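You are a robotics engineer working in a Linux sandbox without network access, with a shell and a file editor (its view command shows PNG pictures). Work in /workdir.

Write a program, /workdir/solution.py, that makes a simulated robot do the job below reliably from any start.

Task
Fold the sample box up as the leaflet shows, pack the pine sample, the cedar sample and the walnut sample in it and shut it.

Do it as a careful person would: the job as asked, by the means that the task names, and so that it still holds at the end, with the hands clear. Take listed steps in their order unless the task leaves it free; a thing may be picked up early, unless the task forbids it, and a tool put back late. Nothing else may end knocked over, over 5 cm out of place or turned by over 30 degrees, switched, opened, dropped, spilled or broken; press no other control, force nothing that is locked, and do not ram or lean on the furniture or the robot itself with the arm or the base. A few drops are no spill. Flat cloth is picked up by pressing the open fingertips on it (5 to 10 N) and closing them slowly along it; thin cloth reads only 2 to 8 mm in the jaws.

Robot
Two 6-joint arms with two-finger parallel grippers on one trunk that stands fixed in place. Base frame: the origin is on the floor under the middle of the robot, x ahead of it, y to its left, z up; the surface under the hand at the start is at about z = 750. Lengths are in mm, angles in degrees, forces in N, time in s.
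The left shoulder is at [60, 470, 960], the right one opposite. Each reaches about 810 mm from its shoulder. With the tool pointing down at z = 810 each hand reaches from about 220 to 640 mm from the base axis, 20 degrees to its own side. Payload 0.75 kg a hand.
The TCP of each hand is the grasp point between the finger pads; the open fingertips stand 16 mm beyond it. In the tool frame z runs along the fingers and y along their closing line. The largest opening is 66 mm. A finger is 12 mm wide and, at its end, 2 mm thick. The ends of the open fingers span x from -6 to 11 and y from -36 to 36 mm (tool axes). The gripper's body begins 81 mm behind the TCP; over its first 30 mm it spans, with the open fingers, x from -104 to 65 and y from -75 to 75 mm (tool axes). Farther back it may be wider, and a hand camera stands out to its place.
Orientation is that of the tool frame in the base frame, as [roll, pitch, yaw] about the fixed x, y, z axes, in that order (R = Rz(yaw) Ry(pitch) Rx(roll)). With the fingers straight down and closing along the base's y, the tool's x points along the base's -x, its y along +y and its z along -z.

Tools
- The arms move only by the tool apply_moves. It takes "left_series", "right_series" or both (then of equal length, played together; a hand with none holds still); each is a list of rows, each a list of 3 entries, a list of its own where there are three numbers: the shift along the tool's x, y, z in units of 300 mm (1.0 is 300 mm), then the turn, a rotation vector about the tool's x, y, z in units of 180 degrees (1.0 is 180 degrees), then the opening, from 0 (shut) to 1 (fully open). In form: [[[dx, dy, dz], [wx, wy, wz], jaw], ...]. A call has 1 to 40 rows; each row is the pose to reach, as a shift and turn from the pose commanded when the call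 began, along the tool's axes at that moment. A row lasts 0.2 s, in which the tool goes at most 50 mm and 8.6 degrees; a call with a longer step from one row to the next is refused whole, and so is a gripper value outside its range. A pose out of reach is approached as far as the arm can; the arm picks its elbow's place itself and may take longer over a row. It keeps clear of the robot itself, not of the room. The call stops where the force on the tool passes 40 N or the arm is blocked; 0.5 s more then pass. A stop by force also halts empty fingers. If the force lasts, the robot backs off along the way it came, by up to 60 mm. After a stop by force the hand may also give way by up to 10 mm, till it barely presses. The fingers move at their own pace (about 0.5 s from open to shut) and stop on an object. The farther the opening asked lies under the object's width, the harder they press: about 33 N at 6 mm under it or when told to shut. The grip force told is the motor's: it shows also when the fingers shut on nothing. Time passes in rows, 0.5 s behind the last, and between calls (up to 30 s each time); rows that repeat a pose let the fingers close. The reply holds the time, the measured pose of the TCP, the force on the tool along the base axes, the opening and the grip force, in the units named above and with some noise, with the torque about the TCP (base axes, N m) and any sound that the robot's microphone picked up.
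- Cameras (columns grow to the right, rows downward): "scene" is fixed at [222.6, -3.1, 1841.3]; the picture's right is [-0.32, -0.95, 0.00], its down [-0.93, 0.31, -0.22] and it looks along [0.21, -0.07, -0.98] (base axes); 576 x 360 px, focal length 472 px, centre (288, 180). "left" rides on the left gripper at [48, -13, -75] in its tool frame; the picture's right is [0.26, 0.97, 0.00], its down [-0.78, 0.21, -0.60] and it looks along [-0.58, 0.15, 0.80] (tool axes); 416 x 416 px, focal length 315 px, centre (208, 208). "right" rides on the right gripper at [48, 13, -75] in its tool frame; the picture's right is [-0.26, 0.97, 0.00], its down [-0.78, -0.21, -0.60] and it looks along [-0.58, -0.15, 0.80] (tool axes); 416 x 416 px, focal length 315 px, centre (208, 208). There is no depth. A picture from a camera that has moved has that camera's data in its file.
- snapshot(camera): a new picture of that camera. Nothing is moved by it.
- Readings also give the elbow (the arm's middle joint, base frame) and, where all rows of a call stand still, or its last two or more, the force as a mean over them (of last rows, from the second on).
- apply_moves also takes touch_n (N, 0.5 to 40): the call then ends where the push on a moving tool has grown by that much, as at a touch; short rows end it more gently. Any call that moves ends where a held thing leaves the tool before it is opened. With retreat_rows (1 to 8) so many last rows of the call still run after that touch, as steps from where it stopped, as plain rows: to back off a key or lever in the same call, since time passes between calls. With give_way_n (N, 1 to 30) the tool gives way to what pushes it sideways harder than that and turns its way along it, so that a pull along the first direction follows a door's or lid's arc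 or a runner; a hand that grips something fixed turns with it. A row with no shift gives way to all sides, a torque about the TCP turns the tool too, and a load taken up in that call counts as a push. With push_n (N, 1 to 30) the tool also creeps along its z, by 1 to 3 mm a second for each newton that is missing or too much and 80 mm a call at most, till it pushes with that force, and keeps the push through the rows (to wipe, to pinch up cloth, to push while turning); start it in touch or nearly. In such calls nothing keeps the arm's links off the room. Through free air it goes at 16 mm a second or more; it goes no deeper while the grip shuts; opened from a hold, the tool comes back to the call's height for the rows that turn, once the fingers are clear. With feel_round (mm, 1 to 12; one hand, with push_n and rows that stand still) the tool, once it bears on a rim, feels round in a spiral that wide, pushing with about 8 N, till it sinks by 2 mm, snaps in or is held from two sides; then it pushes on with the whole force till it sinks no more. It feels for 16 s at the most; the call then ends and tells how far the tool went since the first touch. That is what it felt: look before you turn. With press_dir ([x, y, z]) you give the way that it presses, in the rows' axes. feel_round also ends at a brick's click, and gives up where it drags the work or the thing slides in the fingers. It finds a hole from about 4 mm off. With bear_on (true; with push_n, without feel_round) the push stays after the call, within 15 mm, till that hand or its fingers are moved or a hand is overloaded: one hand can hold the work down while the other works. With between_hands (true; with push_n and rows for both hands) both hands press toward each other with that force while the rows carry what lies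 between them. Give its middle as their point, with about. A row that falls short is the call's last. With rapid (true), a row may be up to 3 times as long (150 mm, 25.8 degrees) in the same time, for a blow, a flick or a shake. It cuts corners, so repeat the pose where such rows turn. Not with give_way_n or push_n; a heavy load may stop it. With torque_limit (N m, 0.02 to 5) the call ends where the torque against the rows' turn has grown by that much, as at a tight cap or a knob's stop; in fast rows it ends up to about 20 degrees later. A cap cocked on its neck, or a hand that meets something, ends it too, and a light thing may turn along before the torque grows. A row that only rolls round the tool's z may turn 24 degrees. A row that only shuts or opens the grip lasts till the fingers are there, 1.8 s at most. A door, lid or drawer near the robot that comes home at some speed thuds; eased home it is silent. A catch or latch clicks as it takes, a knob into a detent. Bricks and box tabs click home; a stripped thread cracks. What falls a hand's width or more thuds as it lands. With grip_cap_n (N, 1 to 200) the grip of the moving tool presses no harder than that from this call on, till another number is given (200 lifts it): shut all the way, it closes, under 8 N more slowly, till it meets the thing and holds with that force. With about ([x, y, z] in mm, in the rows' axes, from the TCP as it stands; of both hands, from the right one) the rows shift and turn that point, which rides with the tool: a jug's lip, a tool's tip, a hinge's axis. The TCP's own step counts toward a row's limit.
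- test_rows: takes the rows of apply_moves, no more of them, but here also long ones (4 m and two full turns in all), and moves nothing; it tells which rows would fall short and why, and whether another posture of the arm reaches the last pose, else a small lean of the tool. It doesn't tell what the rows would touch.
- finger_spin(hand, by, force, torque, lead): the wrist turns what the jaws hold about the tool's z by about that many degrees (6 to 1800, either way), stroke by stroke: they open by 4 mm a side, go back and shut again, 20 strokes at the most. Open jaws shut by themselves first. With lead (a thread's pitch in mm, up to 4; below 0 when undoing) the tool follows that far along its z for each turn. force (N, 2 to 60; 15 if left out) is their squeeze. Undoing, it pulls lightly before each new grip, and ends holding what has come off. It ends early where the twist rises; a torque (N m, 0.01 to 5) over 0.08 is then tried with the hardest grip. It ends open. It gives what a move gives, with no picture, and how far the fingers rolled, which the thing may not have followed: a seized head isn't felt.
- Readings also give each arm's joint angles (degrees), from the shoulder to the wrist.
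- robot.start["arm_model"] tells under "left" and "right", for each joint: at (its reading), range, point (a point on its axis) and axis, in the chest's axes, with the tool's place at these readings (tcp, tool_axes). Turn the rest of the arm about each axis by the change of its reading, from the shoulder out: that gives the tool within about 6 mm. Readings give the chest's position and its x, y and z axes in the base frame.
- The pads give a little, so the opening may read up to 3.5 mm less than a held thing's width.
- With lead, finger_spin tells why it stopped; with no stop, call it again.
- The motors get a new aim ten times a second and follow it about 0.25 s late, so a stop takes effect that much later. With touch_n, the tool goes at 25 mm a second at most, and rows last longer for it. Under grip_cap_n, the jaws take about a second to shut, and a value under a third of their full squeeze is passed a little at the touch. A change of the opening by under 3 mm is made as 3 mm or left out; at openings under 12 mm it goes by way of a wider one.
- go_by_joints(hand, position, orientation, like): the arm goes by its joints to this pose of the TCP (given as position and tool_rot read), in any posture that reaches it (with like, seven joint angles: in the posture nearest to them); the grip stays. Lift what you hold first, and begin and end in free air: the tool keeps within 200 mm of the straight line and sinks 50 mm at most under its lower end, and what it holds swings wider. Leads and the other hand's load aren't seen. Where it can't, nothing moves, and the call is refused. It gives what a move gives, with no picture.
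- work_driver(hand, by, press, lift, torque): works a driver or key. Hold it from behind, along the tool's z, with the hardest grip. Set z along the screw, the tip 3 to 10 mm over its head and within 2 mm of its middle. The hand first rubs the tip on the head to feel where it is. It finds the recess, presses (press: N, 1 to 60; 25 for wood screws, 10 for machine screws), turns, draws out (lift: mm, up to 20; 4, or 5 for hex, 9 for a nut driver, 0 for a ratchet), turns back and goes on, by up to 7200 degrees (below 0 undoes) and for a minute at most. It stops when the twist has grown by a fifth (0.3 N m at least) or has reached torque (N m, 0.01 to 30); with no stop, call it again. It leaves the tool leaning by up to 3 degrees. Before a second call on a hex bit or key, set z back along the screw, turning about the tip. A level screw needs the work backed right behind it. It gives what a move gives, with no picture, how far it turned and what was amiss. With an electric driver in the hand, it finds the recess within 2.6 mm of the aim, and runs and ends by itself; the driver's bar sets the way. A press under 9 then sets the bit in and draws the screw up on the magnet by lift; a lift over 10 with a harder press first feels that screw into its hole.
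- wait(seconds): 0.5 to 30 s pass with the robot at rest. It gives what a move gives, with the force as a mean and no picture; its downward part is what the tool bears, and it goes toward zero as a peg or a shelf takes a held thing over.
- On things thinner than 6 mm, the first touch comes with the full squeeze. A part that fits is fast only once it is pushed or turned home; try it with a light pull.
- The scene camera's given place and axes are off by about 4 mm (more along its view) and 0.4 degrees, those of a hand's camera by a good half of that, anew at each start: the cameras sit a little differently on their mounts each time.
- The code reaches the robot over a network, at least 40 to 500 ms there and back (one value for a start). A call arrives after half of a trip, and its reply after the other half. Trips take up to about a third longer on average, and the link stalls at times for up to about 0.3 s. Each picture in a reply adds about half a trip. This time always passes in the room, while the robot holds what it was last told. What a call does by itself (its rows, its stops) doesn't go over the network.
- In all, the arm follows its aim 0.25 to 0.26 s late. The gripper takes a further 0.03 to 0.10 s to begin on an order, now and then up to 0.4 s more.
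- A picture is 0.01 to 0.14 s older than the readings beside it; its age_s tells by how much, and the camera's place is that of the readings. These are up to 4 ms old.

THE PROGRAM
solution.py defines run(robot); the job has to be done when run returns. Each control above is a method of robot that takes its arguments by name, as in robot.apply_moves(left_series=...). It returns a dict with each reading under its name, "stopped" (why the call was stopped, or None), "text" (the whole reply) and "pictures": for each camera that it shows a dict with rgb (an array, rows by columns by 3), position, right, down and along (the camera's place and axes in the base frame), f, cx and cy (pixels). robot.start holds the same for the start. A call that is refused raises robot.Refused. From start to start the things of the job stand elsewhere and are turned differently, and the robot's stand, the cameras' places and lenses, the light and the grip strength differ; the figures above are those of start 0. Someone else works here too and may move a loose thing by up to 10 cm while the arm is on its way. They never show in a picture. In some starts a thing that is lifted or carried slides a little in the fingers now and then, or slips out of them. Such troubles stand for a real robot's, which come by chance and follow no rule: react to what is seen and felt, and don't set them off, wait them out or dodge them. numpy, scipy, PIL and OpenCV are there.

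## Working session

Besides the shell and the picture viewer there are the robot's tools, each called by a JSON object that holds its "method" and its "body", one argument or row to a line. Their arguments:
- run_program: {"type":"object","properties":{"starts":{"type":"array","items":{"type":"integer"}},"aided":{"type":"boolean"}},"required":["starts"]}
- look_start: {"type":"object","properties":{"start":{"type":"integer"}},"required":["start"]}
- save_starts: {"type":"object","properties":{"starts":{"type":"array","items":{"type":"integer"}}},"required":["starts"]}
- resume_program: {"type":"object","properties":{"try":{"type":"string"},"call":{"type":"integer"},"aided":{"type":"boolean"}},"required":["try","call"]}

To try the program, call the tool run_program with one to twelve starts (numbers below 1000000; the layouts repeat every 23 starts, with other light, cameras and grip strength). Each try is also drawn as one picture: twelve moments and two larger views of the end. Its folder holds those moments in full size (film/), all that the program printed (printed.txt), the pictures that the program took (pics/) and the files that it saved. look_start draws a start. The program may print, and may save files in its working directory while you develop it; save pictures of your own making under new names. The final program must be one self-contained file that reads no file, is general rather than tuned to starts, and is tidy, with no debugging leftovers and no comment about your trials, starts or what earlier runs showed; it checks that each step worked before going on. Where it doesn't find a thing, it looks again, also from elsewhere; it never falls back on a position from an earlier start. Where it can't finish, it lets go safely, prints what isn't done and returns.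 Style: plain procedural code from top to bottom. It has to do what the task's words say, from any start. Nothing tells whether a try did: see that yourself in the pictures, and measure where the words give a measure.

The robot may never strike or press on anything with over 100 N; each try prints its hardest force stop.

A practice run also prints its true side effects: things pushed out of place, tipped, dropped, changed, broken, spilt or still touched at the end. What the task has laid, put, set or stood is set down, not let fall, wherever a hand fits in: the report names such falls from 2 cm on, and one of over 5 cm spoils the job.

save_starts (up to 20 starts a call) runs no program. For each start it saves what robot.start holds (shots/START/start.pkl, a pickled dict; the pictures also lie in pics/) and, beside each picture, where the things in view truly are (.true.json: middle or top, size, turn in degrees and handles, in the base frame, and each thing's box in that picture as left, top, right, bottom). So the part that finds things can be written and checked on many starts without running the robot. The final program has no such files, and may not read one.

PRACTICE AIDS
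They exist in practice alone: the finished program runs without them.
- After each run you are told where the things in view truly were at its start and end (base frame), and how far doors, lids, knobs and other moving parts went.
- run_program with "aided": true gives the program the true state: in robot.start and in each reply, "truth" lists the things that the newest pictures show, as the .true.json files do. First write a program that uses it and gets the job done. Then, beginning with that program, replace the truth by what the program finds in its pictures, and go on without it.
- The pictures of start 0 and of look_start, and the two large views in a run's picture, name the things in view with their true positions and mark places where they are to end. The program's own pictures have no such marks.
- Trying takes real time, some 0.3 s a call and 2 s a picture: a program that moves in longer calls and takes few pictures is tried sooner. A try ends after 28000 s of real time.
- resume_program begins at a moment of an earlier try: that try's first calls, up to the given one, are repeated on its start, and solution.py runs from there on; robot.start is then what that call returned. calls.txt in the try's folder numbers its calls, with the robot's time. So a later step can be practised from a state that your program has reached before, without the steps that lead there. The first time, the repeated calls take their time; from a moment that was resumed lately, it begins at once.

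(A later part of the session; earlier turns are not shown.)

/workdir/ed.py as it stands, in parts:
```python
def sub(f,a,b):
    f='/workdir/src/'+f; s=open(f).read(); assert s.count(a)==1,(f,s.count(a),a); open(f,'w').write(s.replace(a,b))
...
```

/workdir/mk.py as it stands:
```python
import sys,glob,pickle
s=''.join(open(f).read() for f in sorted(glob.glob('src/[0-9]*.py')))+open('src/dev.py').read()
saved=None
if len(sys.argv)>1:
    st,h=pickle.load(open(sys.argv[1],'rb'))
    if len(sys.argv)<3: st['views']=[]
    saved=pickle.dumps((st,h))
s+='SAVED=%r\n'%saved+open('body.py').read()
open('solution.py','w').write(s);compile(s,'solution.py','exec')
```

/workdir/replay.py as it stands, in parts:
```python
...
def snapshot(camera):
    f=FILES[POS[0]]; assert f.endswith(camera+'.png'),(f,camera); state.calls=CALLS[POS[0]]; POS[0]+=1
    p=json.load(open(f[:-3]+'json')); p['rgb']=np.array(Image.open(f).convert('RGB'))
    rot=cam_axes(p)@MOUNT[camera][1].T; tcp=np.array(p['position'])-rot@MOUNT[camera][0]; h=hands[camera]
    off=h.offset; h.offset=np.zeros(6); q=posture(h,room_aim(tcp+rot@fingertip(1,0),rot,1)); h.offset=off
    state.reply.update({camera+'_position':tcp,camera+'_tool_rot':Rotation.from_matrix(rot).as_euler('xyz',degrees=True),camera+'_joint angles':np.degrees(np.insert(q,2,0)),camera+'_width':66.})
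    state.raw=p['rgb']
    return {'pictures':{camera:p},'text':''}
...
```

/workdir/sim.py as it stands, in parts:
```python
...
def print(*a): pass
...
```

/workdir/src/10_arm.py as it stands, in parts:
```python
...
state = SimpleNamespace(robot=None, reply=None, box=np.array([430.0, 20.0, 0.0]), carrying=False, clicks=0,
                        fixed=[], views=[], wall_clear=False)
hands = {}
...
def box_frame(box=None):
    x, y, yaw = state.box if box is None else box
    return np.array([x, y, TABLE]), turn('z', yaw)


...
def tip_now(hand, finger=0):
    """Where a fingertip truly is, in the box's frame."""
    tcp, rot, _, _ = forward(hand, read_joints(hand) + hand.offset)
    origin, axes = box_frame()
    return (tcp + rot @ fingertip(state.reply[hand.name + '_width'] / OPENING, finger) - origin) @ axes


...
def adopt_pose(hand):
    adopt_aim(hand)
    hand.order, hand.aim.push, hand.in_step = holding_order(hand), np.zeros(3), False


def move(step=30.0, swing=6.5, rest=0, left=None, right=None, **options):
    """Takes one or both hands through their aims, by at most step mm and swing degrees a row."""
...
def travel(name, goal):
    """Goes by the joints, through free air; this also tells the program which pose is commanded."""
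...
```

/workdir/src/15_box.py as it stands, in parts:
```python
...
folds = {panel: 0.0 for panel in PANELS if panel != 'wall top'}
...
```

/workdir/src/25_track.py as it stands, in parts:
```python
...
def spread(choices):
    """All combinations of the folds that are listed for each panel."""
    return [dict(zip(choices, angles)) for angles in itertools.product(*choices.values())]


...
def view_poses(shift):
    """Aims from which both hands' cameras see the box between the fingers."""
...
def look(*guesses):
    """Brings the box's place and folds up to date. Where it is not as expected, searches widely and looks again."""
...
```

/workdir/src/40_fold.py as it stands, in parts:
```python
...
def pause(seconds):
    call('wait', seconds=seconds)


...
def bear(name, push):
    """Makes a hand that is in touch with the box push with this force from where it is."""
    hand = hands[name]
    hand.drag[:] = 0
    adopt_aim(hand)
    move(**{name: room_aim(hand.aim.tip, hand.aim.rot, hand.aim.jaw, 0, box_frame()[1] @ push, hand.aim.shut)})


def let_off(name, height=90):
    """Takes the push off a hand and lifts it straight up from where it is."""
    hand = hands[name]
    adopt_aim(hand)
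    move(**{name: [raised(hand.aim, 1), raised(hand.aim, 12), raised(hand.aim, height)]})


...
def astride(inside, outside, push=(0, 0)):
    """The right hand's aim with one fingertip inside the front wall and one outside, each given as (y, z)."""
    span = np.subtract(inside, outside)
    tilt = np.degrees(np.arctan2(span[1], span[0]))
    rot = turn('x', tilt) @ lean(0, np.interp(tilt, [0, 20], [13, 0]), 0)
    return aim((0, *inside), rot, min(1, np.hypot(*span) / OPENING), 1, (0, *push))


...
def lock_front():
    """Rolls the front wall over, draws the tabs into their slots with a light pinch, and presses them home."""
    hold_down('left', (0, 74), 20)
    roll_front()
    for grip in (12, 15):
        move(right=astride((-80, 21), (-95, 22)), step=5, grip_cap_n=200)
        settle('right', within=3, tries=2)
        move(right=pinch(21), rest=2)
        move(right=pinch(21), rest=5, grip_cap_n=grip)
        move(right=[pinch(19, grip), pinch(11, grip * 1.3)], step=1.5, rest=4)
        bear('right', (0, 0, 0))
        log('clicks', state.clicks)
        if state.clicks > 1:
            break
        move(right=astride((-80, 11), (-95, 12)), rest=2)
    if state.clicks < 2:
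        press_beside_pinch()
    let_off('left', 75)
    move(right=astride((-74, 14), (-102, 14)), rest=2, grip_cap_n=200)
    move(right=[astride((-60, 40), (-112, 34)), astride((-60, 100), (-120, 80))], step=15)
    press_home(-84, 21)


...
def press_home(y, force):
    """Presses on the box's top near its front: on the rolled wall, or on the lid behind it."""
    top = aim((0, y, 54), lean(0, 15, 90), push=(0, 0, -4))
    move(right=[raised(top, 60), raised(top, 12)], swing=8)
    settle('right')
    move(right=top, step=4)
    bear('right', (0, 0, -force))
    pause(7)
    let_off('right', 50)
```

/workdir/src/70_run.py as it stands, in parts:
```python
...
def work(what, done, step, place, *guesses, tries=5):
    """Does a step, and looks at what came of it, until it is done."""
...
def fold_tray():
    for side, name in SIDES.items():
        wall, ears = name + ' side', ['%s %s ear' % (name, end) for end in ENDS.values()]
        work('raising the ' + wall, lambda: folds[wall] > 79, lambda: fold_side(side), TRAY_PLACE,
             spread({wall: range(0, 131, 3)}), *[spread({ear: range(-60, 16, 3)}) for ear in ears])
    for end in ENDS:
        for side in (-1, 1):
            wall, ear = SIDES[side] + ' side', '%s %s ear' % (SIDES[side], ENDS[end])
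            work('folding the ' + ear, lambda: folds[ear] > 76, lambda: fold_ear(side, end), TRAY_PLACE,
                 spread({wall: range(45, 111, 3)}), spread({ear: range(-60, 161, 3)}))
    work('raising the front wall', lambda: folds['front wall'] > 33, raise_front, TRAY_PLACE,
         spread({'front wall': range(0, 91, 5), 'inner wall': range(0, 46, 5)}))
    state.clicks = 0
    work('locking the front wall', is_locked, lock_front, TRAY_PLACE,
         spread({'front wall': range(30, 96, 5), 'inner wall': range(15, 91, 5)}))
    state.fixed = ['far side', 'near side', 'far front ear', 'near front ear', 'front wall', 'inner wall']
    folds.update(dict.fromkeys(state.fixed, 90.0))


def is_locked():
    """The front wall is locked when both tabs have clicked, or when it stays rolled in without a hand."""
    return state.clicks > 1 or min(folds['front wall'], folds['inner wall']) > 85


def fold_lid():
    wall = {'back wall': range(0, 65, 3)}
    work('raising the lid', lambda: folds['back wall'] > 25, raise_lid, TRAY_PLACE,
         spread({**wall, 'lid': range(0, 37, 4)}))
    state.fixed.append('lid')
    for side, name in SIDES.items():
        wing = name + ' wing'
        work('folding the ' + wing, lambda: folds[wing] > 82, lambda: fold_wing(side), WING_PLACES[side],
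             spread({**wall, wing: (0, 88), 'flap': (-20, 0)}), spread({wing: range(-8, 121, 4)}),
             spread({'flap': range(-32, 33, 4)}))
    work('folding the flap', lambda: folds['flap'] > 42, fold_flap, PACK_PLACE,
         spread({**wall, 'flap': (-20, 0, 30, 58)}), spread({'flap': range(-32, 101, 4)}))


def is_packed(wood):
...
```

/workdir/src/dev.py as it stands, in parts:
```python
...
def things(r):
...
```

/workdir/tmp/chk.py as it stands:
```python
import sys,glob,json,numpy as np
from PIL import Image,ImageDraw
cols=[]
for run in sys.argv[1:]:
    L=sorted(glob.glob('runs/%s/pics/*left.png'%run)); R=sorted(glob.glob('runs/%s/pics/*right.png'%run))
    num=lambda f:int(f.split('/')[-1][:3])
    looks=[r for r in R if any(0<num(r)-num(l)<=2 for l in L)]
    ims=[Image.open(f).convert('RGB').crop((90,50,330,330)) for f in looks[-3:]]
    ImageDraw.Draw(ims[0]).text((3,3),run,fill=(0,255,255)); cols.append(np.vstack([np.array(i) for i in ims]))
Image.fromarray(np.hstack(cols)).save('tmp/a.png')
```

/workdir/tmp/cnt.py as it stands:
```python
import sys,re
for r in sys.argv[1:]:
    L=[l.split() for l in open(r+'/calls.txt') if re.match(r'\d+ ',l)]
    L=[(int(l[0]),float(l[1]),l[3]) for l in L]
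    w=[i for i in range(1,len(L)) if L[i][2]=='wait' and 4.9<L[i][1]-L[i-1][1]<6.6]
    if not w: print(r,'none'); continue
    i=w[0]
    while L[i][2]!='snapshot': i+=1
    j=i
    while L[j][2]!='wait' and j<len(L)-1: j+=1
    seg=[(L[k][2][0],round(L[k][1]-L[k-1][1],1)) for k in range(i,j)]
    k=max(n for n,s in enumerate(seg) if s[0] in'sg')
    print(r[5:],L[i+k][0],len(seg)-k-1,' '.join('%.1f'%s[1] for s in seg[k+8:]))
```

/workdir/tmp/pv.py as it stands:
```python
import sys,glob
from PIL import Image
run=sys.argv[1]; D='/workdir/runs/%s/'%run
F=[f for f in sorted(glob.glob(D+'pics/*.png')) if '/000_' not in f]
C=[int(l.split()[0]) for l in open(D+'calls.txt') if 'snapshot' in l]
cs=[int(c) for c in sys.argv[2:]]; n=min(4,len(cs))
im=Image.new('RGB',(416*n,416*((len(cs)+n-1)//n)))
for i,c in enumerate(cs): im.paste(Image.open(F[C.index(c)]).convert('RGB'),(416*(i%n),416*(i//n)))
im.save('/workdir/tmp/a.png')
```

```bash
cd /workdir; ls runs/128_start572 runs/118_start526; python3 tmp/cnt.py runs/128_start5*; python3 tmp/chk.py 128_start556 128_start557 128_start558 128_start559 128_start560 128_start561; cp tmp/a.png tmp/a1.png; python3 tmp/chk.py 128_start562 128_start563 128_start564 128_start565 128_start566 128_start572; grep -n "def place_box" -B28 -A32 src/30_cal.py; grep -n "def front_grip\|def grip_front\|def take_front" -A16 src/*.py
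```

```text
runs/118_start526:
calls.txt
film
film.png
pics
printed.txt
solution.py

runs/128_start572:
calls.txt
film
film.png
pics
printed.txt
solution.py
128_start556 177 23 3.1 2.6 1.9 0.8 0.9 1.2 1.9 3.0 1.3 2.2 1.3 1.8 3.5 0.8 1.3 1.3
128_start557 175 26 3.4 3.2 1.1 1.2 1.2 1.4 2.1 3.2 1.4 2.5 1.5 2.0 3.6 1.1 1.0 1.0 1.2 1.4 1.4
128_start558 197 26 2.6 2.0 1.0 1.2 1.9 3.0 1.3 1.2 1.0 1.2 1.8 3.2 1.4 2.3 1.2 1.8 3.4 1.3 1.2
128_start559 194 26 2.6 2.1 1.6 0.9 0.8 1.2 1.9 3.0 1.2 2.3 1.2 1.9 3.4 0.8 0.8 0.9 0.8 1.2 1.4
128_start560 175 24 2.8 2.6 1.1 1.2 1.1 0.9 0.8 1.3 1.9 3.1 1.3 2.3 1.3 1.9 3.5 1.4 1.3
128_start561 180 22 2.7 2.7 1.6 1.3 1.9 3.0 1.3 2.3 1.3 1.9 3.5 0.8 1.0 1.3 1.3
128_start562 168 25 3.2 2.7 2.1 1.0 1.4 2.0 3.1 1.4 2.5 1.3 2.0 3.6 1.0 1.2 1.0 1.0 1.4 1.3
128_start563 180 22 2.6 2.5 1.6 0.7 1.2 1.8 3.0 1.2 2.2 1.1 1.8 3.4 1.0 1.2 1.3
128_start564 191 34 2.8 2.8 1.0 1.4 1.1 1.1 1.5 2.0 3.3 1.5 1.4 1.3 1.1 1.5 2.1 3.4 1.7 2.5 1.5 2.0 3.7 1.1 1.0 1.1 1.2 1.6 1.5
128_start565 204 22 2.6 2.1 2.2 1.4 1.2 1.9 3.1 1.3 2.3 1.3 1.8 3.7 0.9 1.2 1.3
128_start566 186 25 2.6 2.5 1.6 0.8 1.2 1.8 3.0 1.1 2.3 1.2 1.8 3.4 0.7 0.8 0.8 0.8 1.2 1.1
128_start572 176 47 2.6 2.3 1.3 1.0 0.8 1.3 1.8 3.0 1.2 1.2 1.0 1.3 1.8 3.2 1.4 1.2 1.2 0.8 0.9 1.2 1.8 2.2 2.8 0.8 1.3 1.4 3.6 1.0 2.0 2.8 1.7 1.6 1.8 3.4 0.8 0.9 0.8 0.8 1.2 1.3
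55-        return False
56-    solve_arms(views)
57-    for view in views:
58-        view.lines = find_lines(view, camera_of(view), 2.5)
59-    solve_arms(views)
60-    log('calibration', [round(share_matched(view, camera_of(view), view.lines), 2) for view in views])
61-    log([(np.degrees(h.offset), h.mount[:3], np.degrees(h.mount[3:])) for h in hands.values()], state.box)
62-    return all(share_matched(view, camera_of(view), view.lines) > 0.52 for view in views)
63-
64-
65-def slide_box(new):
66-    """Presses on the lid and the floor with both hands and draws the box toward a new place."""
67-    floor = -60 if folds['far side'] < 20 else -30
68-
69-    def spots(left, right, force=0, box=None):
70-        return dict(left=aim((0, 200, left), lean(-70, 0, -70), 1, push=(0, 0, -force), box=box),
71-                    right=aim((0, floor, right), lean(70, 25, 70), 1, push=(0, 0, -force), box=box))
72-
73-    beyond = state.box + (new - state.box) / 0.8
74-    move(**spots(100, 100))
75-    move(**spots(40, 40))
76-    move(**spots(-2, 0, 3), step=10)
77-    left, right = [tip_now(hand)[2] for hand in hands.values()]
78-    move(**spots(left, right, 5, beyond), step=6, swing=2)
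79-    move(**spots(100, 100, 0, beyond), step=15)
80-    state.box = np.array(new, float)
81-
82-
83:def place_box(place):
84-    """Brings the box to a place where both hands reach the parts that are folded next."""
85-    for slack in [(10, 12, 4)] + [(6, 6, 2.5)] * 4 + [(10, 12, 4)] * 4:
86-        miss = place - state.box
87-        if np.all(np.abs(miss) < slack):
88-            return
89-        if state.fixed:
90-            shift_box(place)
91-        else:
92-            slide_box(state.box + miss * min(1, 60 / np.linalg.norm(miss * [1, 1, 3])))
93-        look()
94-    raise Trouble('the box could not be slid into place')
95-
96-
97-TRAY_PLACE = np.array([416.0, 86, 0])
98-WING_PLACES = {1: np.array([407.0, 60, 10]), -1: np.array([410.0, 35, -14])}
99-PACK_PLACE = np.array([396.0, 40, 0])
100-SLOTS = {'pine': 38, 'cedar': -38, 'walnut': 0}
src/50_lid.py:3:def front_grip(tip=0, jaw=None, box=None, height=0, press=10):
src/50_lid.py-4-    """The right hand's aim for holding the front wall, with the box tipped forward about that wall's foot."""
src/50_lid.py-5-    tipped, foot = turn('x', tip), np.array([0, -93, 0])
src/50_lid.py-6-    return aim(foot + tipped @ [0, 5, 20 + height], tipped @ turn('x', height / 8) @ lean(0, 12, 0), jaw or 0.12, 0,
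src/50_lid.py-7-               (0, 0, 0 if jaw else -press), not jaw, box)
src/50_lid.py-8-
src/50_lid.py-9-
src/50_lid.py:10:def take_front():
src/50_lid.py-11-    """Takes hold of the front wall with the right hand."""
src/50_lid.py-12-    move(right=front_grip(jaw=0.5, height=50))
src/50_lid.py-13-    move(right=front_grip(jaw=0.5), step=20)
src/50_lid.py-14-    settle('right')
src/50_lid.py-15-    move(right=front_grip(), rest=2)
src/50_lid.py-16-    check_grip('right')
src/50_lid.py-17-
src/50_lid.py-18-
src/50_lid.py-19-def leave_front():
src/50_lid.py-20-    move(right=front_grip(press=0))
src/50_lid.py-21-    move(right=front_grip(jaw=0.5), rest=2)
src/50_lid.py-22-    move(right=front_grip(jaw=0.5, height=50))
src/50_lid.py-23-
src/50_lid.py-24-
src/50_lid.py-25-def raise_lid():
src/50_lid.py-26-    """Tips the box forward, gets a finger under the lid and pushes it up with the back wall."""
```

View /workdir/tmp/a1.png

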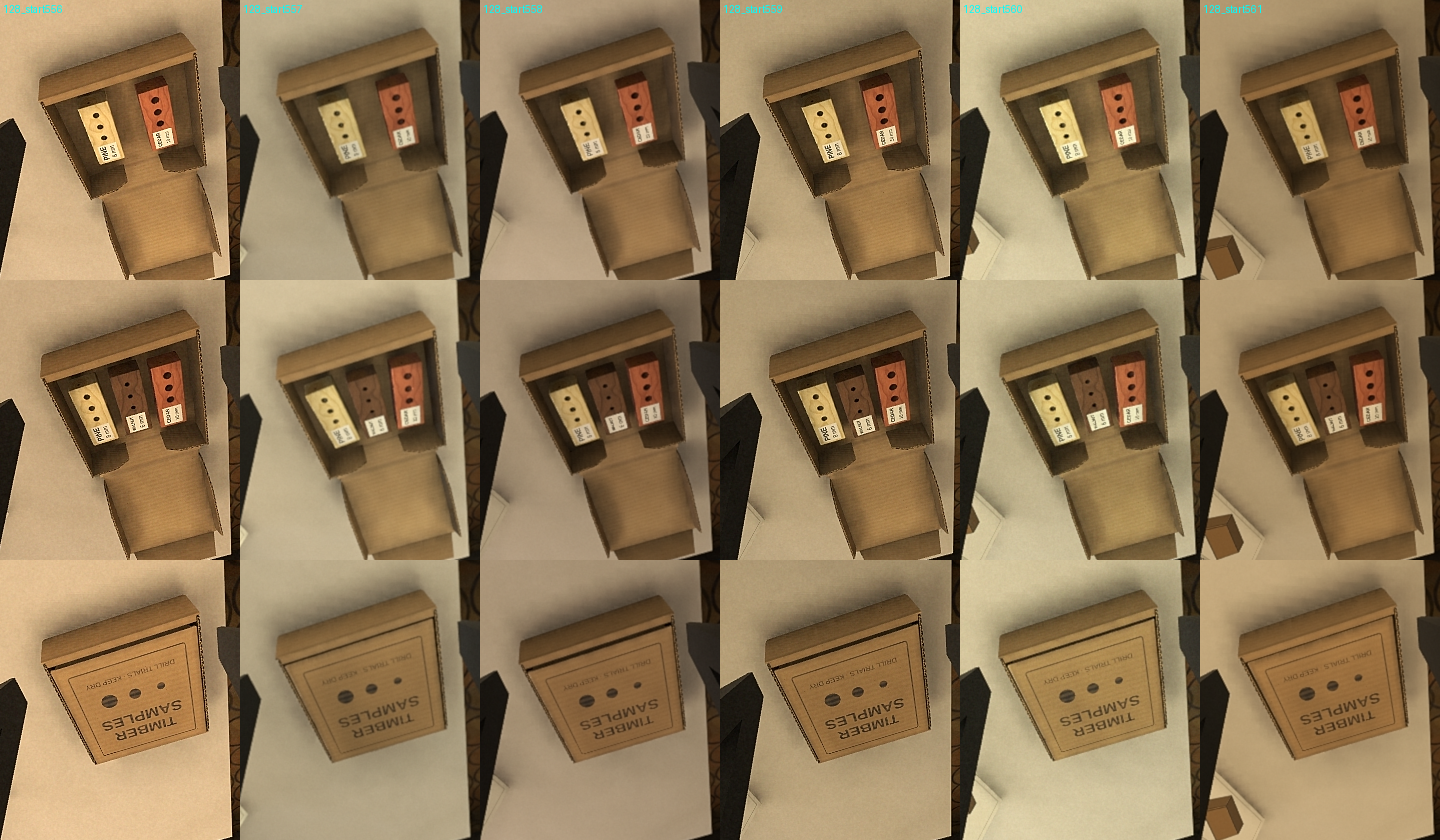

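View /workdir/tmp/a.png

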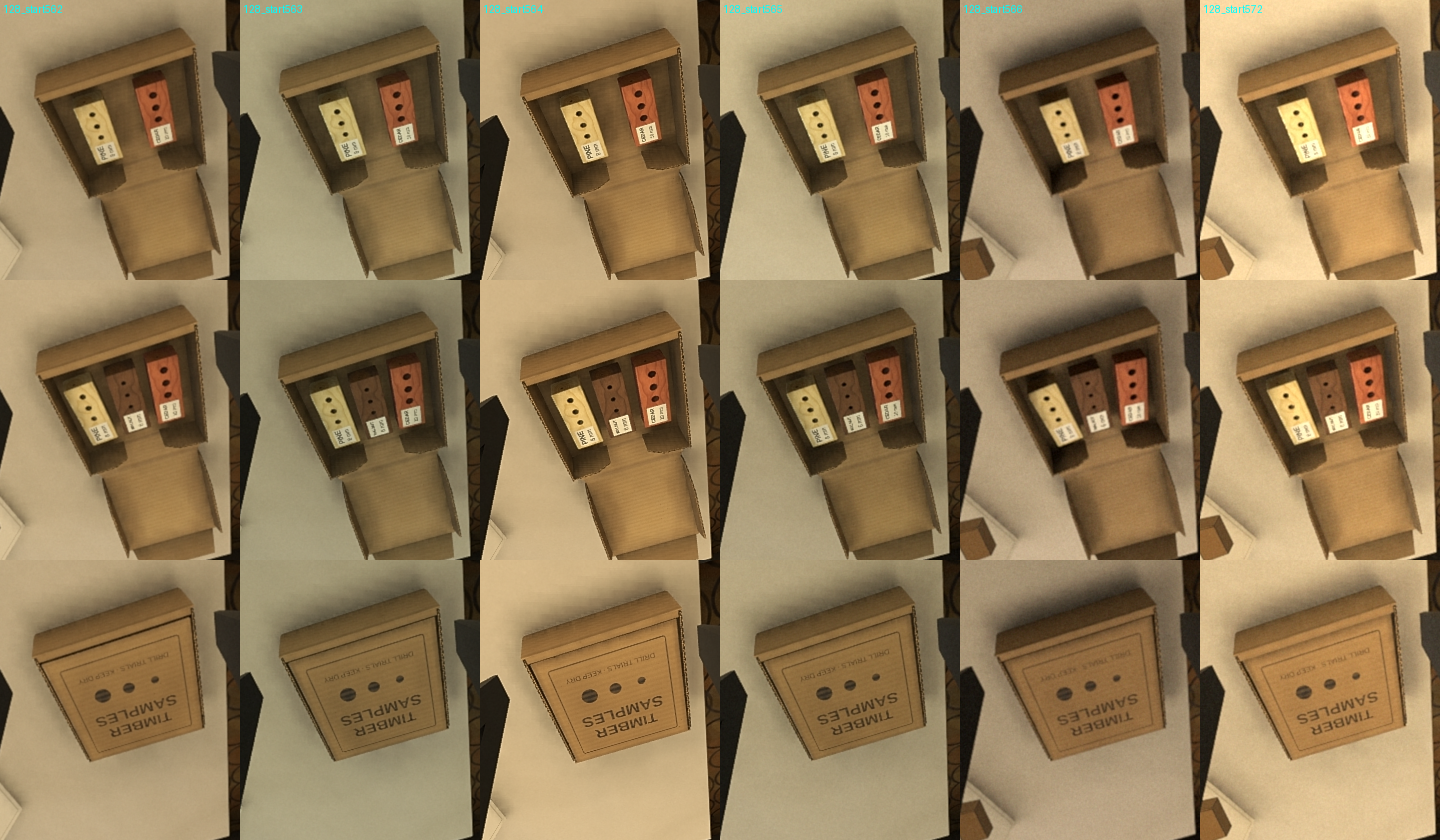

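{"method": "save_starts", "body": {
  "starts": [572]
}}

```text
shots/572: start.pkl, pics/000_scene.true.json, pics/000_right.true.json, pics/000_left.true.json
```

```bash
cd /workdir && cat replay.py; sed -n 172,182p runs/128_start572/calls.txt; time python3 replay.py 128_start572 2>&1 | tail -22 | cut -c1-220; ls runs/128_start572
```

```text
# offline replay of an unaided try's pictures: python3 replay.py 092_start518 -> estimates and state_<call>.pkl
import sys,os,json
exec(open('/workdir/trk.py').read())
RUN=sys.argv[1]; D='/workdir/runs/%s/'%RUN; S=pickle.load(open('/workdir/shots/%s/start.pkl'%RUN.split('start')[1],'rb'))
state.reply=dict(S); MOUNT={}
def cam_axes(p):
    u,_,v=np.linalg.svd(np.array([p['right'],p['down'],p['along']]).T); return u@v
for n in('left','right'):
    hands[n]=make_hand(n,S); adopt_pose(hands[n]); t,r=read_pose(hands[n]); p=S['pictures'][n]
    MOUNT[n]=((np.array(p['position'])-t)@r, r.T@cam_axes(p))
FILES=[f for f in sorted(glob.glob(D+'pics/*.png')) if '/000_' not in f]
CALLS=[int(l.split()[0]) for l in open(D+'calls.txt') if 'snapshot' in l]
assert len(FILES)==len(CALLS),(len(FILES),len(CALLS))
POS=[0]; state.step=''; VIEWS={}
def snapshot(camera):
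    f=FILES[POS[0]]; assert f.endswith(camera+'.png'),(f,camera); state.calls=CALLS[POS[0]]; POS[0]+=1
    p=json.load(open(f[:-3]+'json')); p['rgb']=np.array(Image.open(f).convert('RGB'))
    rot=cam_axes(p)@MOUNT[camera][1].T; tcp=np.array(p['position'])-rot@MOUNT[camera][0]; h=hands[camera]
    off=h.offset; h.offset=np.zeros(6); q=posture(h,room_aim(tcp+rot@fingertip(1,0),rot,1)); h.offset=off
    state.reply.update({camera+'_position':tcp,camera+'_tool_rot':Rotation.from_matrix(rot).as_euler('xyz',degrees=True),camera+'_joint angles':np.degrees(np.insert(q,2,0)),camera+'_width':66.})
    state.raw=p['rgb']
    return {'pictures':{camera:p},'text':''}
state.robot=SimpleNamespace(snapshot=snapshot,Refused=KeyError)
_tv=take_view
def take_view(n):
    v=_tv(n); v.raw=state.raw; VIEWS[state.calls]=SimpleNamespace(**vars(v)); return v
nop=lambda *a,**k:None
def move(left=None,right=None,**k):
    for n,p in(('left',left),('right',right)):
        if p is not None: hands[n].aim=p[-1] if isinstance(p,list) else p
travel=settle=pause=unwind=check_grip=back_off=fold_side=raise_front=lock_front=raise_lid=fold_wing=fold_flap=press_home=make_room=nop
def slide_box(new): print('   slide',new-state.box); state.box=np.array(new,float)
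shift_box=slide_box
def fold_ear(side,end): folds[SIDES[side]+' side']=86
def shut_lid(): folds.update({'back wall': 88.0, 'lid': 92.0, 'flap': 86.0})
def pack(piece,slot):
    while FILES[POS[0]].endswith('right.png'): take_view('right')
ab=lambda k:''.join(w[0] for w in k.split()); OLD={}
def record(tag,share=None):
    if tag!='look': return
    ch=[k for k,v in folds.items() if abs(v-OLD.get(k,0))>=2]; OLD.update({k:folds[k] for k in ch})
    print(state.calls,ab(state.step),'%.2f'%share,state.box,' '.join('%s=%d'%(ab(k),round(folds[k])) for k in ch))
    for h in hands.values(): h.in_step=False
    pickle.dump(({k:v for k,v in vars(state).items() if k not in('robot','reply','raw','views')}|{'folds':folds,'views':[SimpleNamespace(**{k:x for k,x in vars(v).items() if k not in('strength','edge','near_edge')}) for v in state.views]},hands),open(D+'state_%d.pkl'%state.calls,'wb'))
    pickle.dump(VIEWS,open(D+'views.pkl','wb')) if 0 else 0
LOCKED=int(sys.argv[2]) if len(sys.argv)>2 else 0
_il=is_locked
def is_locked(): return _il() or (LOCKED and state.calls>=LOCKED)
try:
    for f in(set_up,fold_tray,fold_lid,pack_samples,shut_box): f()
except (Trouble,AssertionError,IndexError) as e: print('END',repr(e))
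pickle.dump((VIEWS,hands),open(D+'views.pkl','wb'))
172 345.4 s apply_moves
173 347.6 s apply_moves
174 350.6 s apply_moves
175 350.7 s snapshot
176 350.9 s snapshot
177 355.4 s apply_moves
178 357.2 s apply_moves
179 358.4 s apply_moves
180 362.2 s apply_moves
181 365.8 s apply_moves
182 367.2 s apply_moves
32  0.94 [385.8  31.4   5.1] 
   slide [28.2 51.  -4.8]
40 rtfs 0.93 [418.6  80.    0.5] 
48 rtfs 0.93 [417.1  81.    0.2] 
69 rtfs 0.92 [413.2  82.3   2. ] fs=96 ffe=-44 fbe=-43
89 rtns 0.92 [412.5  80.7   2.1] ns=95 nfe=-46 nbe=-43
106 ftnbe 0.91 [412.   79.8   2.5] ns=85 nfe=-22 nbe=93
122 ftfbe 0.91 [412.4  80.2   2.5] fs=89 ffe=-23 fbe=91
140 ftnfe 0.90 [410.4  79.7   2.4] nfe=91
155 ftffe 0.90 [409.9  79.9   2.2] ffe=96
176 rtfw 0.87 [409.5  80.1   2.1] nfe=89 fw=51 iw=6
230 ltfw 0.86 [419.1  55.6   2.3] ns=87 nfe=96 fw=90 iw=41
   slide [-3.1 30.4 -2.3]
241 ltfw 0.89 [414.4  88.4   0. ] fbe=94 iw=46
259 ltfw 0.68 [416.   89.5  -0.4] ffe=99 nfe=88 nbe=95 iw=71
271 ltfw 0.52 [400.4  99.8   6.5] ns=89 ffe=94 nfe=107 nbe=99 fw=8 iw=63
291 ltfw 0.69 [404.4  66.7  10.4] ffe=91 nfe=93 nbe=94 fw=90 iw=38
303 ltfw 0.47 [395.8  55.5   3.4] fs=75 ns=101 ffe=94 fbe=88 nbe=85 fw=55 iw=103
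END Trouble('the box was not found')
calls.txt
film
film.png
pics
printed.txt
solution.py
state_106.pkl
state_122.pkl
state_140.pkl
state_155.pkl
state_176.pkl
state_230.pkl
state_241.pkl
state_259.pkl
state_271.pkl
state_291.pkl
state_303.pkl
state_32.pkl
state_40.pkl
state_48.pkl
state_69.pkl
state_89.pkl
views.pkl
real	1m11.258s
user	1m17.168s
sys	0m2.161s
```

```bash
cd /workdir && sed -n 195,232p runs/128_start572/calls.txt | tr '\n' ';' | sed 's/apply_moves/m/g'; python3 tmp/pv.py 128_start572 175 176 229 230 240 241
cat > body.py <<'E'
def job():
    state.verbose=False
    for m in hands: adopt_pose(hands[m]); travel(m,view_poses(0)[m])
    M=move; state.clicks=0; n=[0]
    def show(tag):
        T=things(state.robot.snapshot(camera='scene'))
        if not all(k in T for k in('front wall','wall top','inner wall','sample box')): T.update(things(state.robot.snapshot(camera='left')))
        a={k:T.get(k,{}).get('now',np.nan) for k in('front wall','wall top','inner wall')}; b=T.get('sample box')
        F=lambda n:(np.array(state.reply[n+'_force'])@box_frame()[1]).round().astype(int)
        print(state.calls,tag[:5],'r',tip_now(hands['right']).round(),F('right'),'w%.1f'%(state.reply['right_width']),'l',tip_now(hands['left']).round(),F('left'),*a.values(),'box',np.array([*b['centre'][:2],b['yaw']])-state.box if b else '','c',state.clicks)
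    def spy(**k):
        who=sys._getframe(1).f_code.co_name
        M(**k)
        n[0]+=1
        if who in('roll_front','lock_front','press_beside_pinch','bear','let_off','press_home') and k.get('grip_cap_n')!=200 and n[0]>7 and k.get('rest') not in(2,5): show(who)
    globals().update(move=spy)
    lock_front(); show('end')
E
python3 mk.py runs/128_start572/state_176.pkl
```

```text
195 387.6 s m;196 389.4 s m;197 392.6 s m;198 394.0 s m;199 395.2 s m;200 396.4 s m;201 397.2 s m;202 398.1 s m;203 399.3 s m;204 401.1 s m;205 403.3 s m;206 406.1 s m;207 406.9 s m;208 408.2 s m;209 409.6 s m;210 413.2 s m;211 414.2 s m;212 416.2 s m;213 419.0 s m;214 420.7 s m;215 422.3 s m;216 424.1 s m;217 427.5 s m;218 428.3 s m;219 429.2 s m;220 430.0 s m;221 430.8 s m;222 432.0 s m;223 433.3 s m;224 440.9 s wait;225 442.9 s m;226 444.9 s m;227 445.7 s go_by_joints;228 446.6 s go_by_joints;229 446.7 s snapshot;230 446.8 s snapshot;231 452.9 s m;232 454.1 s m;
```

View /workdir/tmp/a.png

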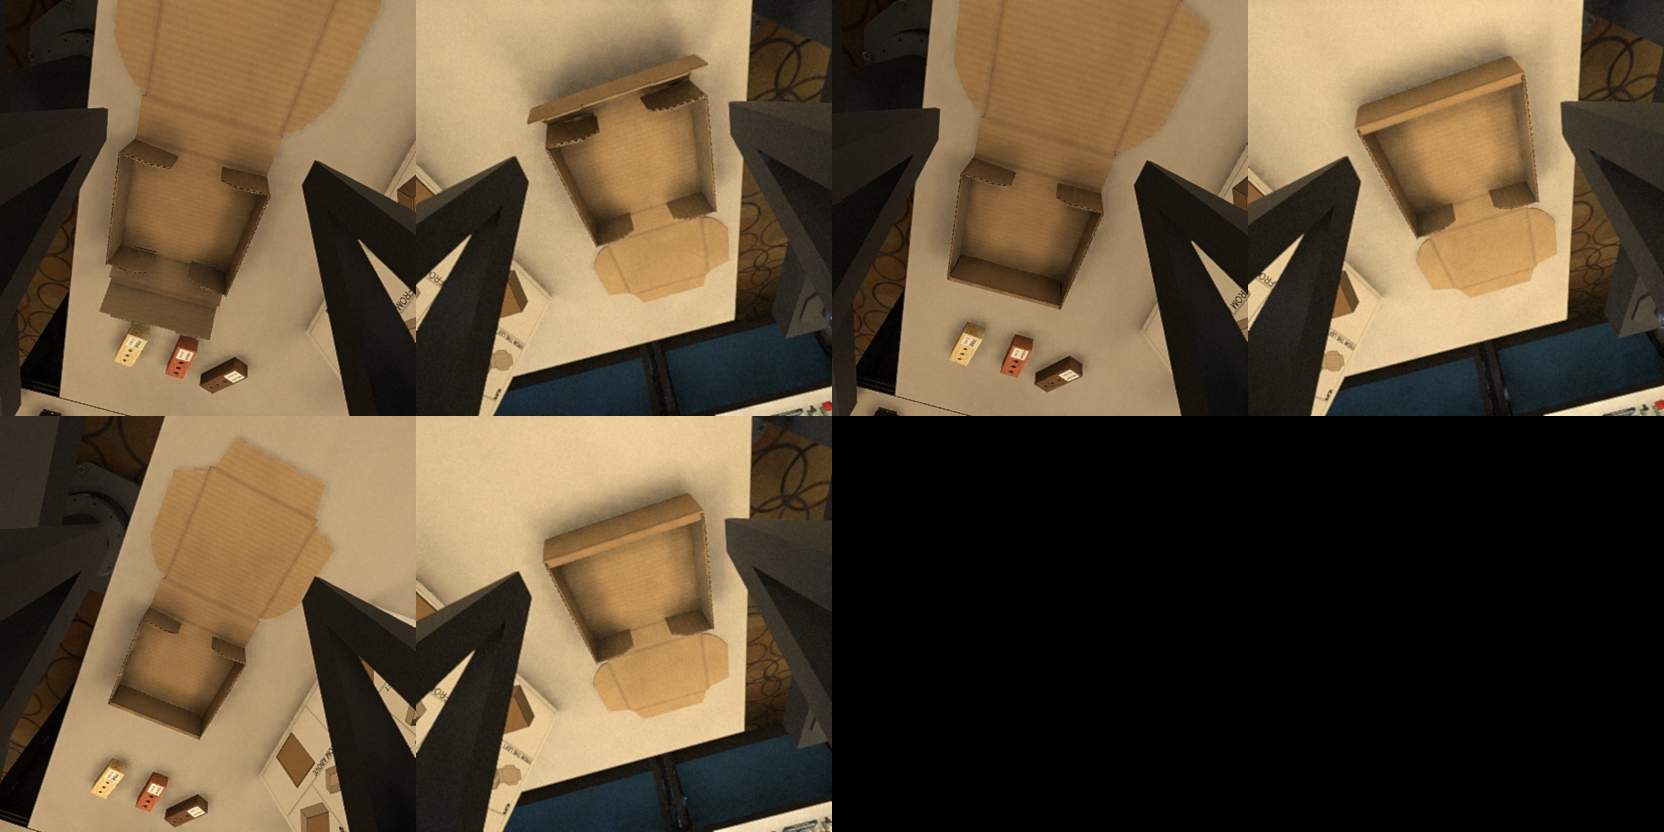

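{"method": "resume_program", "body": {
  "try": "128_start572",
  "call": 176,
  "aided": true
}}

```text
start 572: the program ran to its end; ended at 450 s after 82 calls; force stops 0; side effects: none; picture: runs/130_start572/film.png
truly, at the start (base frame, mm): sample box middle [392.0, 28.0, 751.0], turned 5.0 degrees; pine sample middle [394.0, -252.0, 763.0], turned -98.0 degrees; sample box inside top [391.0, 30.0, 753.0], turned 5.0 degrees; cedar sample middle [494.0, -246.0, 763.0], turned -91.0 degrees; walnut sample middle [588.0, -267.0, 763.0], turned -116.0 degrees; sample box left side middle [280.0, 18.0, 751.0], turned to 0.0 degrees (shut 90.0, open 0.0); sample box back wall middle [381.0, 145.0, 751.0], turned to -0.0 degrees (shut 90.0, open 0.0); sample box left back ear middle [269.0, 134.0, 751.0], turned to 0.0 degrees (shut 90.0, open 0.0); sample box right side middle [503.0, 39.0, 751.0], turned to 0.0 degrees (shut 90.0, open 0.0); sample box front wall middle [402.0, -88.0, 751.0], turned to -0.0 degrees (shut 90.0, open 0.0); sample box right back ear middle [492.0, 155.0, 751.0], turned to 0.0 degrees (shut 90.0, open 0.0); sample box left front ear middle [291.0, -99.0, 751.0], turned to -0.0 degrees (shut 90.0, open 0.0); sample box wall top middle [405.0, -117.0, 751.0], turned to -0.0 degrees (shut 90.0, open 0.0); sample box lid middle [371.0, 257.0, 751.0], turned to 0.0 degrees (shut 90.0, open 0.0); sample box left lid wing middle [269.0, 251.0, 751.0], turned to 0.0 degrees (shut 90.0, open 0.0); sample box right front ear middle [514.0, -78.0, 751.0], turned to -0.0 degrees (shut 90.0, open 0.0)
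truly, at the end (base frame, mm): sample box middle [426.0, 50.0, 752.0], turned 2.0 degrees; sample box inside top [426.0, 52.0, 753.0], turned 2.0 degrees; sample box wall top middle [429.0, -38.0, 803.0], turned to 85.1 degrees (shut 90.0, open 0.0); sample box inner wall middle [429.0, -34.0, 778.0], turned to 94.1 degrees (shut 90.0, open 0.0); sample box left front ear middle [371.0, -40.0, 777.0], turned to 89.6 degrees (shut 90.0, open 0.0); sample box front wall middle [429.0, -41.0, 777.0], turned to 89.5 degrees (shut 90.0, open 0.0); sample box left side middle [339.0, 47.0, 777.0], turned to 89.1 degrees (shut 90.0, open 0.0); sample box right side middle [512.0, 54.0, 777.0], turned to 89.4 degrees (shut 90.0, open 0.0); sample box left back ear middle [364.0, 134.0, 777.0], turned to 94.0 degrees (shut 90.0, open 0.0); sample box right back ear middle [481.0, 139.0, 777.0], turned to 92.6 degrees (shut 90.0, open 0.0); sample box back wall middle [421.0, 168.0, 752.0], turned to -0.0 degrees (shut 90.0, open 0.0); sample box lid middle [417.0, 280.0, 751.0], turned to 0.0 degrees (shut 90.0, open 0.0); sample box left lid wing middle [315.0, 279.0, 752.0], turned to 0.2 degrees (shut 90.0, open 0.0); sample box right lid wing middle [519.0, 287.0, 752.0], turned to 0.3 degrees (shut 90.0, open 0.0); sample box lid flap middle [413.0, 387.0, 752.0], turned to 0.2 degrees (shut 90.0, open 0.0); leaflet middle [750.0, 132.0, 883.0], turned -83.0 degrees
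truly, parts that move: sample box left side turns from 90 (shut) to 0 (open) degrees: 0 at the start, 0 to 161.3 on the way, 89.1 at the end; sample box back wall turns from 90 (shut) to 0 (open) degrees: -0 at the start, -0.2 to 2.1 on the way, -0 at the end; sample box left back ear turns from 90 (shut) to 0 (open) degrees: 0 at the start, -78.9 to 159.9 on the way, 94 at the end; sample box right side turns from 90 (shut) to 0 (open) degrees: 0 at the start, 0 to 160.8 on the way, 89.4 at the end; sample box front wall turns from 90 (shut) to 0 (open) degrees: -0 at the start, -0.1 to 90.8 on the way, 89.5 at the end; sample box right back ear turns from 90 (shut) to 0 (open) degrees: 0 at the start, -78.1 to 157.8 on the way, 92.6 at the end; sample box left front ear turns from 90 (shut) to 0 (open) degrees: -0 at the start, -78.9 to 151.5 on the way, 89.6 at the end; sample box wall top turns from 90 (shut) to 0 (open) degrees: -0 at the start, -0 to 86.7 on the way, 85.1 at the end
188 roll_ r [ -2. -78.  14.] [-10 -15   3] w37.2 l [-3. 77.  5.] [ 0 -1 17] 88.1 nan 71.3 box [ 5.5 -3.1 -0.1] c 0
192 roll_ r [ -1. -90.  11.] [-3 -4 -2] w15.5 l [-4. 78.  5.] [ 3 -2 20] 89.8 nan 108.3 box [ 6.5 -3.1  0.9] c 0
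199 lock_ r [ -2. -89.   5.] [ 2  3 13] w8.8 l [-3. 78.  5.] [ 2 -1 18] 90.1 nan 111.8 box [ 7.5 -2.1  0.9] c 0
202 bear r [ -2. -89.   5.] [ 1  1 -2] w8.6 l [-3. 78.  5.] [ 2 -1 20] 90.1 nan 111.6 box [ 7.5 -2.1  0.9] c 0
210 lock_ r [ -3. -89.   5.] [ 6 10 16] w8.6 l [-3. 78.  5.] [ 1 -2 18] 90.2 nan 113.6 box [ 7.5 -2.1  0.9] c 0
213 bear r [ -4. -89.   5.] [ 0  0 -3] w8.6 l [-3. 78.  5.] [ 1 -1 20] 90.1 nan 113.4 box [ 7.5 -3.1  0.9] c 0
222 let_o r [  4. -94.  15.] [ 5  7 -4] w8.6 l [-3. 79. 78.] [-1  0 -5] 90.1 nan 112.6 box [13.5 -8.1  0.9] c 0
224 press r [  4. -94.  16.] [ 5  7 -4] w8.6 l [-60. -89.  64.] [-3 12  2] 90.1 67.3 112.6 box [13.5 -8.1  0.9] c 0
228 press r [  5. -95.  16.] [ 4  5 -4] w8.6 l [-60. -91.  58.] [-2  0 12] 90.1 67.6 112.4 box [15.5 -8.1 -0.1] c 0
230 bear r [  5. -94.  16.] [ 5  5 -4] w8.8 l [-61. -90.  56.] [ 3 -1 24] 90.5 79.5 100.9 box [15.5 -8.1 -0.1] c 2
232 press r [  4. -95.   4.] [ 1  0 10] w8.8 l [-60. -90.  55.] [ 3 -2 22] 90.5 85.3 95.2 box [15.5 -8.1 -0.1] c 2
234 bear r [  4. -95.   4.] [-10 -11  -2] w8.8 l [-60. -90.  55.] [ 3 -1 24] 90.5 86.5 94.0 box [15.5 -8.1 -0.1] c 2
236 let_o r [  4. -96.   5.] [-8 -8  0] w8.8 l [-58. -89.  78.] [ 1  1 -6] 89.9 86.7 93.9 box [ 16.5 -10.1  -1.1] c 2
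239 press r [  5. -97.   5.] [-7 -8  0] w8.8 l [  1. 133.  96.] [-7  3  2] 89.7 nan 93.9 box [ 17.5 -10.1  -1.1] c 2
241 let_o r [  5. -97.   5.] [-6 -6  1] w8.8 l [  2. 135. 169.] [ 0  0 -5] 89.6 86.6 93.9 box [ 17.5 -10.1  -1.1] c 2
244 lock_ r [  1. -94.  86.] [10 12 -3] w60.9 l [  2. 135. 170.] [ 1  0 -5] 89.5 85.1 94.0 box [ 17.5 -10.1  -1.1] c 2
246 press r [  1. -86.  66.] [2 1 3] w0.0 l [  2. 134. 171.] [ 2  0 -4] 89.5 85.1 94.0 box [ 17.5 -10.1  -1.1] c 2
252 press r [ -2. -86.  49.] [1 2 4] w0.0 l [  3. 134. 172.] [ 2  0 -2] 89.5 85.1 94.0 box [ 17.5 -11.1  -0.1] c 2
254 bear r [-15. -95.  23.] [1 2 3] w0.0 l [  3. 134. 173.] [ 2  0 -2] 89.5 85.1 94.0 box [ 16.5 -24.1  -0.1] c 2
257 let_o r [-17. -97.  69.] [ 0  1 -6] w0.0 l [  3. 134. 174.] [ 2 -1 -2] 89.5 85.1 94.1 box [ 16.5 -30.1  -0.1] c 2
258 end r [-17. -97.  69.] [ 0  1 -6] w0.0 l [  3. 134. 174.] [ 2 -1 -2] 89.5 85.1 94.1 box [ 16.5 -30.1  -0.1] c 2
```

```bash
cd /workdir && python3 - <<'E'
from ed import *
sub('40_fold.py','''    let_off('left', 75)
    move(right=astride((-74, 14), (-102, 14)), rest=2, grip_cap_n=200)
    move(right=[astride((-60, 40), (-112, 34)), astride((-60, 100), (-120, 80))], step=15)
    press_home(-84, 21)
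''','''    move(right=astride((-74, 14), (-102, 14)), rest=2, grip_cap_n=200)
    let_off('left', 75)
    move(right=[astride((-60, 40), (-112, 34)), astride((-60, 100), (-120, 80))], step=15)
''')
sub('40_fold.py','''"""Rolls the front wall over, draws the tabs into their slots with a light pinch, and presses them home."""''','''"""Rolls the front wall over, and slides a light pinch down on it till the tabs click into their slots."""''')
sub('40_fold.py','''    move(right=top, step=4)
    bear('right', (0, 0, -force))
    pause(7)
''','''    move(right=top, step=4)
    state.pressed_at = tip_now(hands['right'])[2]
    bear('right', (0, 0, -force))
    pause(7)
    state.pressed_at = tip_now(hands['right'])[2]
''')
sub('70_run.py','''    folds.update(dict.fromkeys(state.fixed, 90.0))
''','''    folds.update(dict.fromkeys(state.fixed, 90.0))
    look()
    seat_front()


def seat_front():
    """Presses the rolled wall down so that its tabs sit deep; the finger has to stay on top of it."""
    state.pressed_at = 0
    work('pressing the front wall home', lambda: state.pressed_at > 45, lambda: press_home(-85, 28), None)
''')
sub('70_run.py','''spread({'flap': range(-32, 101, 4)}))
''','''spread({'flap': range(-32, 101, 4)}))
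    seat_front()
''')
sub('10_arm.py','''fixed=[], views=[], wall_clear=False)''','''fixed=[], views=[], wall_clear=False, pressed_at=0)''')
b=open('body.py').read()
b=b.replace("    lock_front(); show('end')","""    lock_front(); look(spread({'front wall': range(30, 96, 5), 'inner wall': range(15, 91, 5)})); print(state.box,folds)
    state.fixed = ['far side', 'near side', 'far front ear', 'near front ear', 'front wall', 'inner wall']
    folds.update(dict.fromkeys(state.fixed, 90.0)); look(); print(state.box); seat_front(); show('end'); fold_lid(); show('end')""").replace("n[0]>7","n[0]>8").replace("'let_off',","")
b=b.replace("if who in(","if sys._getframe(2).f_code.co_name not in('take_side','fold_wing','fold_flap','raise_lid','shift_box') and who in(")
open('body.py','w').write(b)
E
grep -n "def look" -A42 src/25_track.py src/30_cal.py | cut -d- -f3- | head -70; cat src/50_lid.py | sed -n 25,125p; python3 mk.py runs/128_start572/state_176.pkl
```

```text
src/25_track.py:280:def look(*guesses):
    """Brings the box's place and folds up to date. Where it is not as expected, searches widely and looks again."""
    place, angles = state.box.copy(), dict(folds)
    for name in hands:
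        unwind(name)
    for shift, needed in ((0, 0.82), (0, 0.72), (40, 0.72), (80, 0.72)):
        move(**view_poses(shift), step=40, swing=8)
        for name, hand in hands.items():
            if not hand.in_step:
                travel(name, hand.aim)
        views = [take_view(name) for name in hands]
        for view in views:
            add_edge_maps(view)
        share = track_box(views, guesses, 20, range(-6, 7))
        record('look', share)
        if share > needed:
            state.views = views
            return
        state.box = place
        folds.update(angles)
        wide = track_box(views, guesses, 130, range(-39, 40, 3))
        log('wide', wide, state.box)
        if wide > 0.6:
            place = state.box
        state.box = place
        folds.update(angles)
    raise Trouble('the box was not found')
def raise_lid():
    """Tips the box forward, gets a finger under the lid and pushes it up with the back wall."""
    rot = lean(-90, 45, -90)

    def behind(angle, radius=245):
        return aim((0, *([91.5, 4] + ray(angle)[0] * radius)), rot)

    def over(angle):
        return aim(on_panel('lid', (0, 295, -2), {'back wall': 90, 'lid': angle}), rot)

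    take_front()
    move(left=[aim((0, 375, 60), rot), aim((0, 375, 7), rot)])
    move(right=[front_grip(a) for a in (4, 8)], rest=2)
    move(left=[behind(1), behind(8)], step=12)
    move(left=[behind(a) for a in (14, 20)], right=[front_grip(4), front_grip()])
    move(left=[behind(a) for a in range(28, 85, 8)] + [over(a) for a in range(5, 41, 5)])
    pause(5)
    move(left=[over(a) for a in (30, 20, 10)] + [behind(a) for a in range(84, 45, -8)] + [behind(45, 300)])
    move(left=behind(60, 380))
    leave_front()


def wing_grip(side, angle, rise, slant, jaw=None, back=0):
    """The left hand's aim for holding the far (1) or near (-1) wing by its faces, from the lid's free end."""
    wing = 'far wing' if side == 1 else 'near wing'
    angles = {**folds, wing: angle, 'back wall': folds['back wall'] + rise}
    z = -np.array([side * np.sin(np.radians(slant)), np.cos(np.radians(slant)), 0])
    x = np.cross(z, [0, 0, 1])
    rot = panel_frame(wing, angles)[1] @ np.array([x, np.cross(z, x), z]).T
    return aim(on_panel(wing, [side * 116.6, 272 + back, 1.5], angles), rot, jaw or 0.045, shut=not jaw)


def fold_wing(side):
    """Takes a wing by its faces and twists it in so far that it springs back to square."""
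    rise = (58 if side == 1 else 50) - folds['back wall'] - folds['lid']
    now = folds[SIDES[side] + ' wing']

    def grip(angle, jaw=None, back=0):
        return wing_grip(side, angle, rise * (angle - now) / (150 - now), 30 if side == 1 else 27, jaw, back)

    take_front()
    move(left=[raised(grip(max(45, now), 0.6, 130), 30), grip(max(45, now), 0.6, 110), grip(now, 0.6, 50)])
    move(left=grip(now, 0.6), step=15)
    settle('left')
    move(left=grip(now), rest=2)
    check_grip('left')
    move(left=[grip(a) for a in np.linspace(now, 155, 20)[1:]])
    pause(6)
    move(left=[grip(135), grip(110)])
    move(left=grip(100, 0.5), rest=2)
    move(left=grip(95, 0.5, 50), step=15)
    move(left=grip(70, 0.5, 130))
    leave_front()


def fold_flap():
    """Takes the flap by its faces and folds it to square; it is to stay springy, since that holds the lid shut."""
    def grip(angle, low, jaw=None, back=0):
        wall, lid = folds['back wall'] * (1 - low) + 8 * low, folds['lid'] * (1 - low) + 6 * low
        return aim(on_panel('flap', (0, 330 + back, 1.5), {'back wall': wall, 'lid': lid, 'flap': angle}),
                   lean(-90, 90 - wall - lid - angle, 0), jaw or 0.045, 0, shut=not jaw)

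    now = max(0, folds['flap'])
    steep = max(now, min(20, 90 - folds['back wall'] - folds['lid']))
    take_front()
    move(left=[raised(grip(steep, 0, 0.7, 90), 30), grip(max(steep / 2, now), 0, 0.7, 80), grip(now, 0, 0.7, 45)])
    move(left=grip(now, 0, 0.7), step=15)
    move(left=grip(now, 0), rest=2)
    check_grip('left')
    move(left=[grip(now + (108 - now) * share, share) for share in np.linspace(0, 1, 10)])
    pause(6)
    folds.update({'back wall': min(folds['back wall'], 40), 'lid': min(folds['lid'], 20)})
    move(left=[grip(a, (108 - a) / -48 + 1) for a in (92, 76, 60)])
    move(left=grip(60, 0, 0.7), rest=2)
    move(left=grip(60, 0, 0.7, 70))
    leave_front()
    press_home(-84, 21)


def shift_box(new):
    """Takes the box by its front wall and draws it to a new place."""
    take_front()
    move(right=[front_grip(press=1), front_grip(box=new, press=1)], step=12, swing=3)
    move(right=front_grip(box=new))
    state.box = np.array(new, float)
    leave_front()
```

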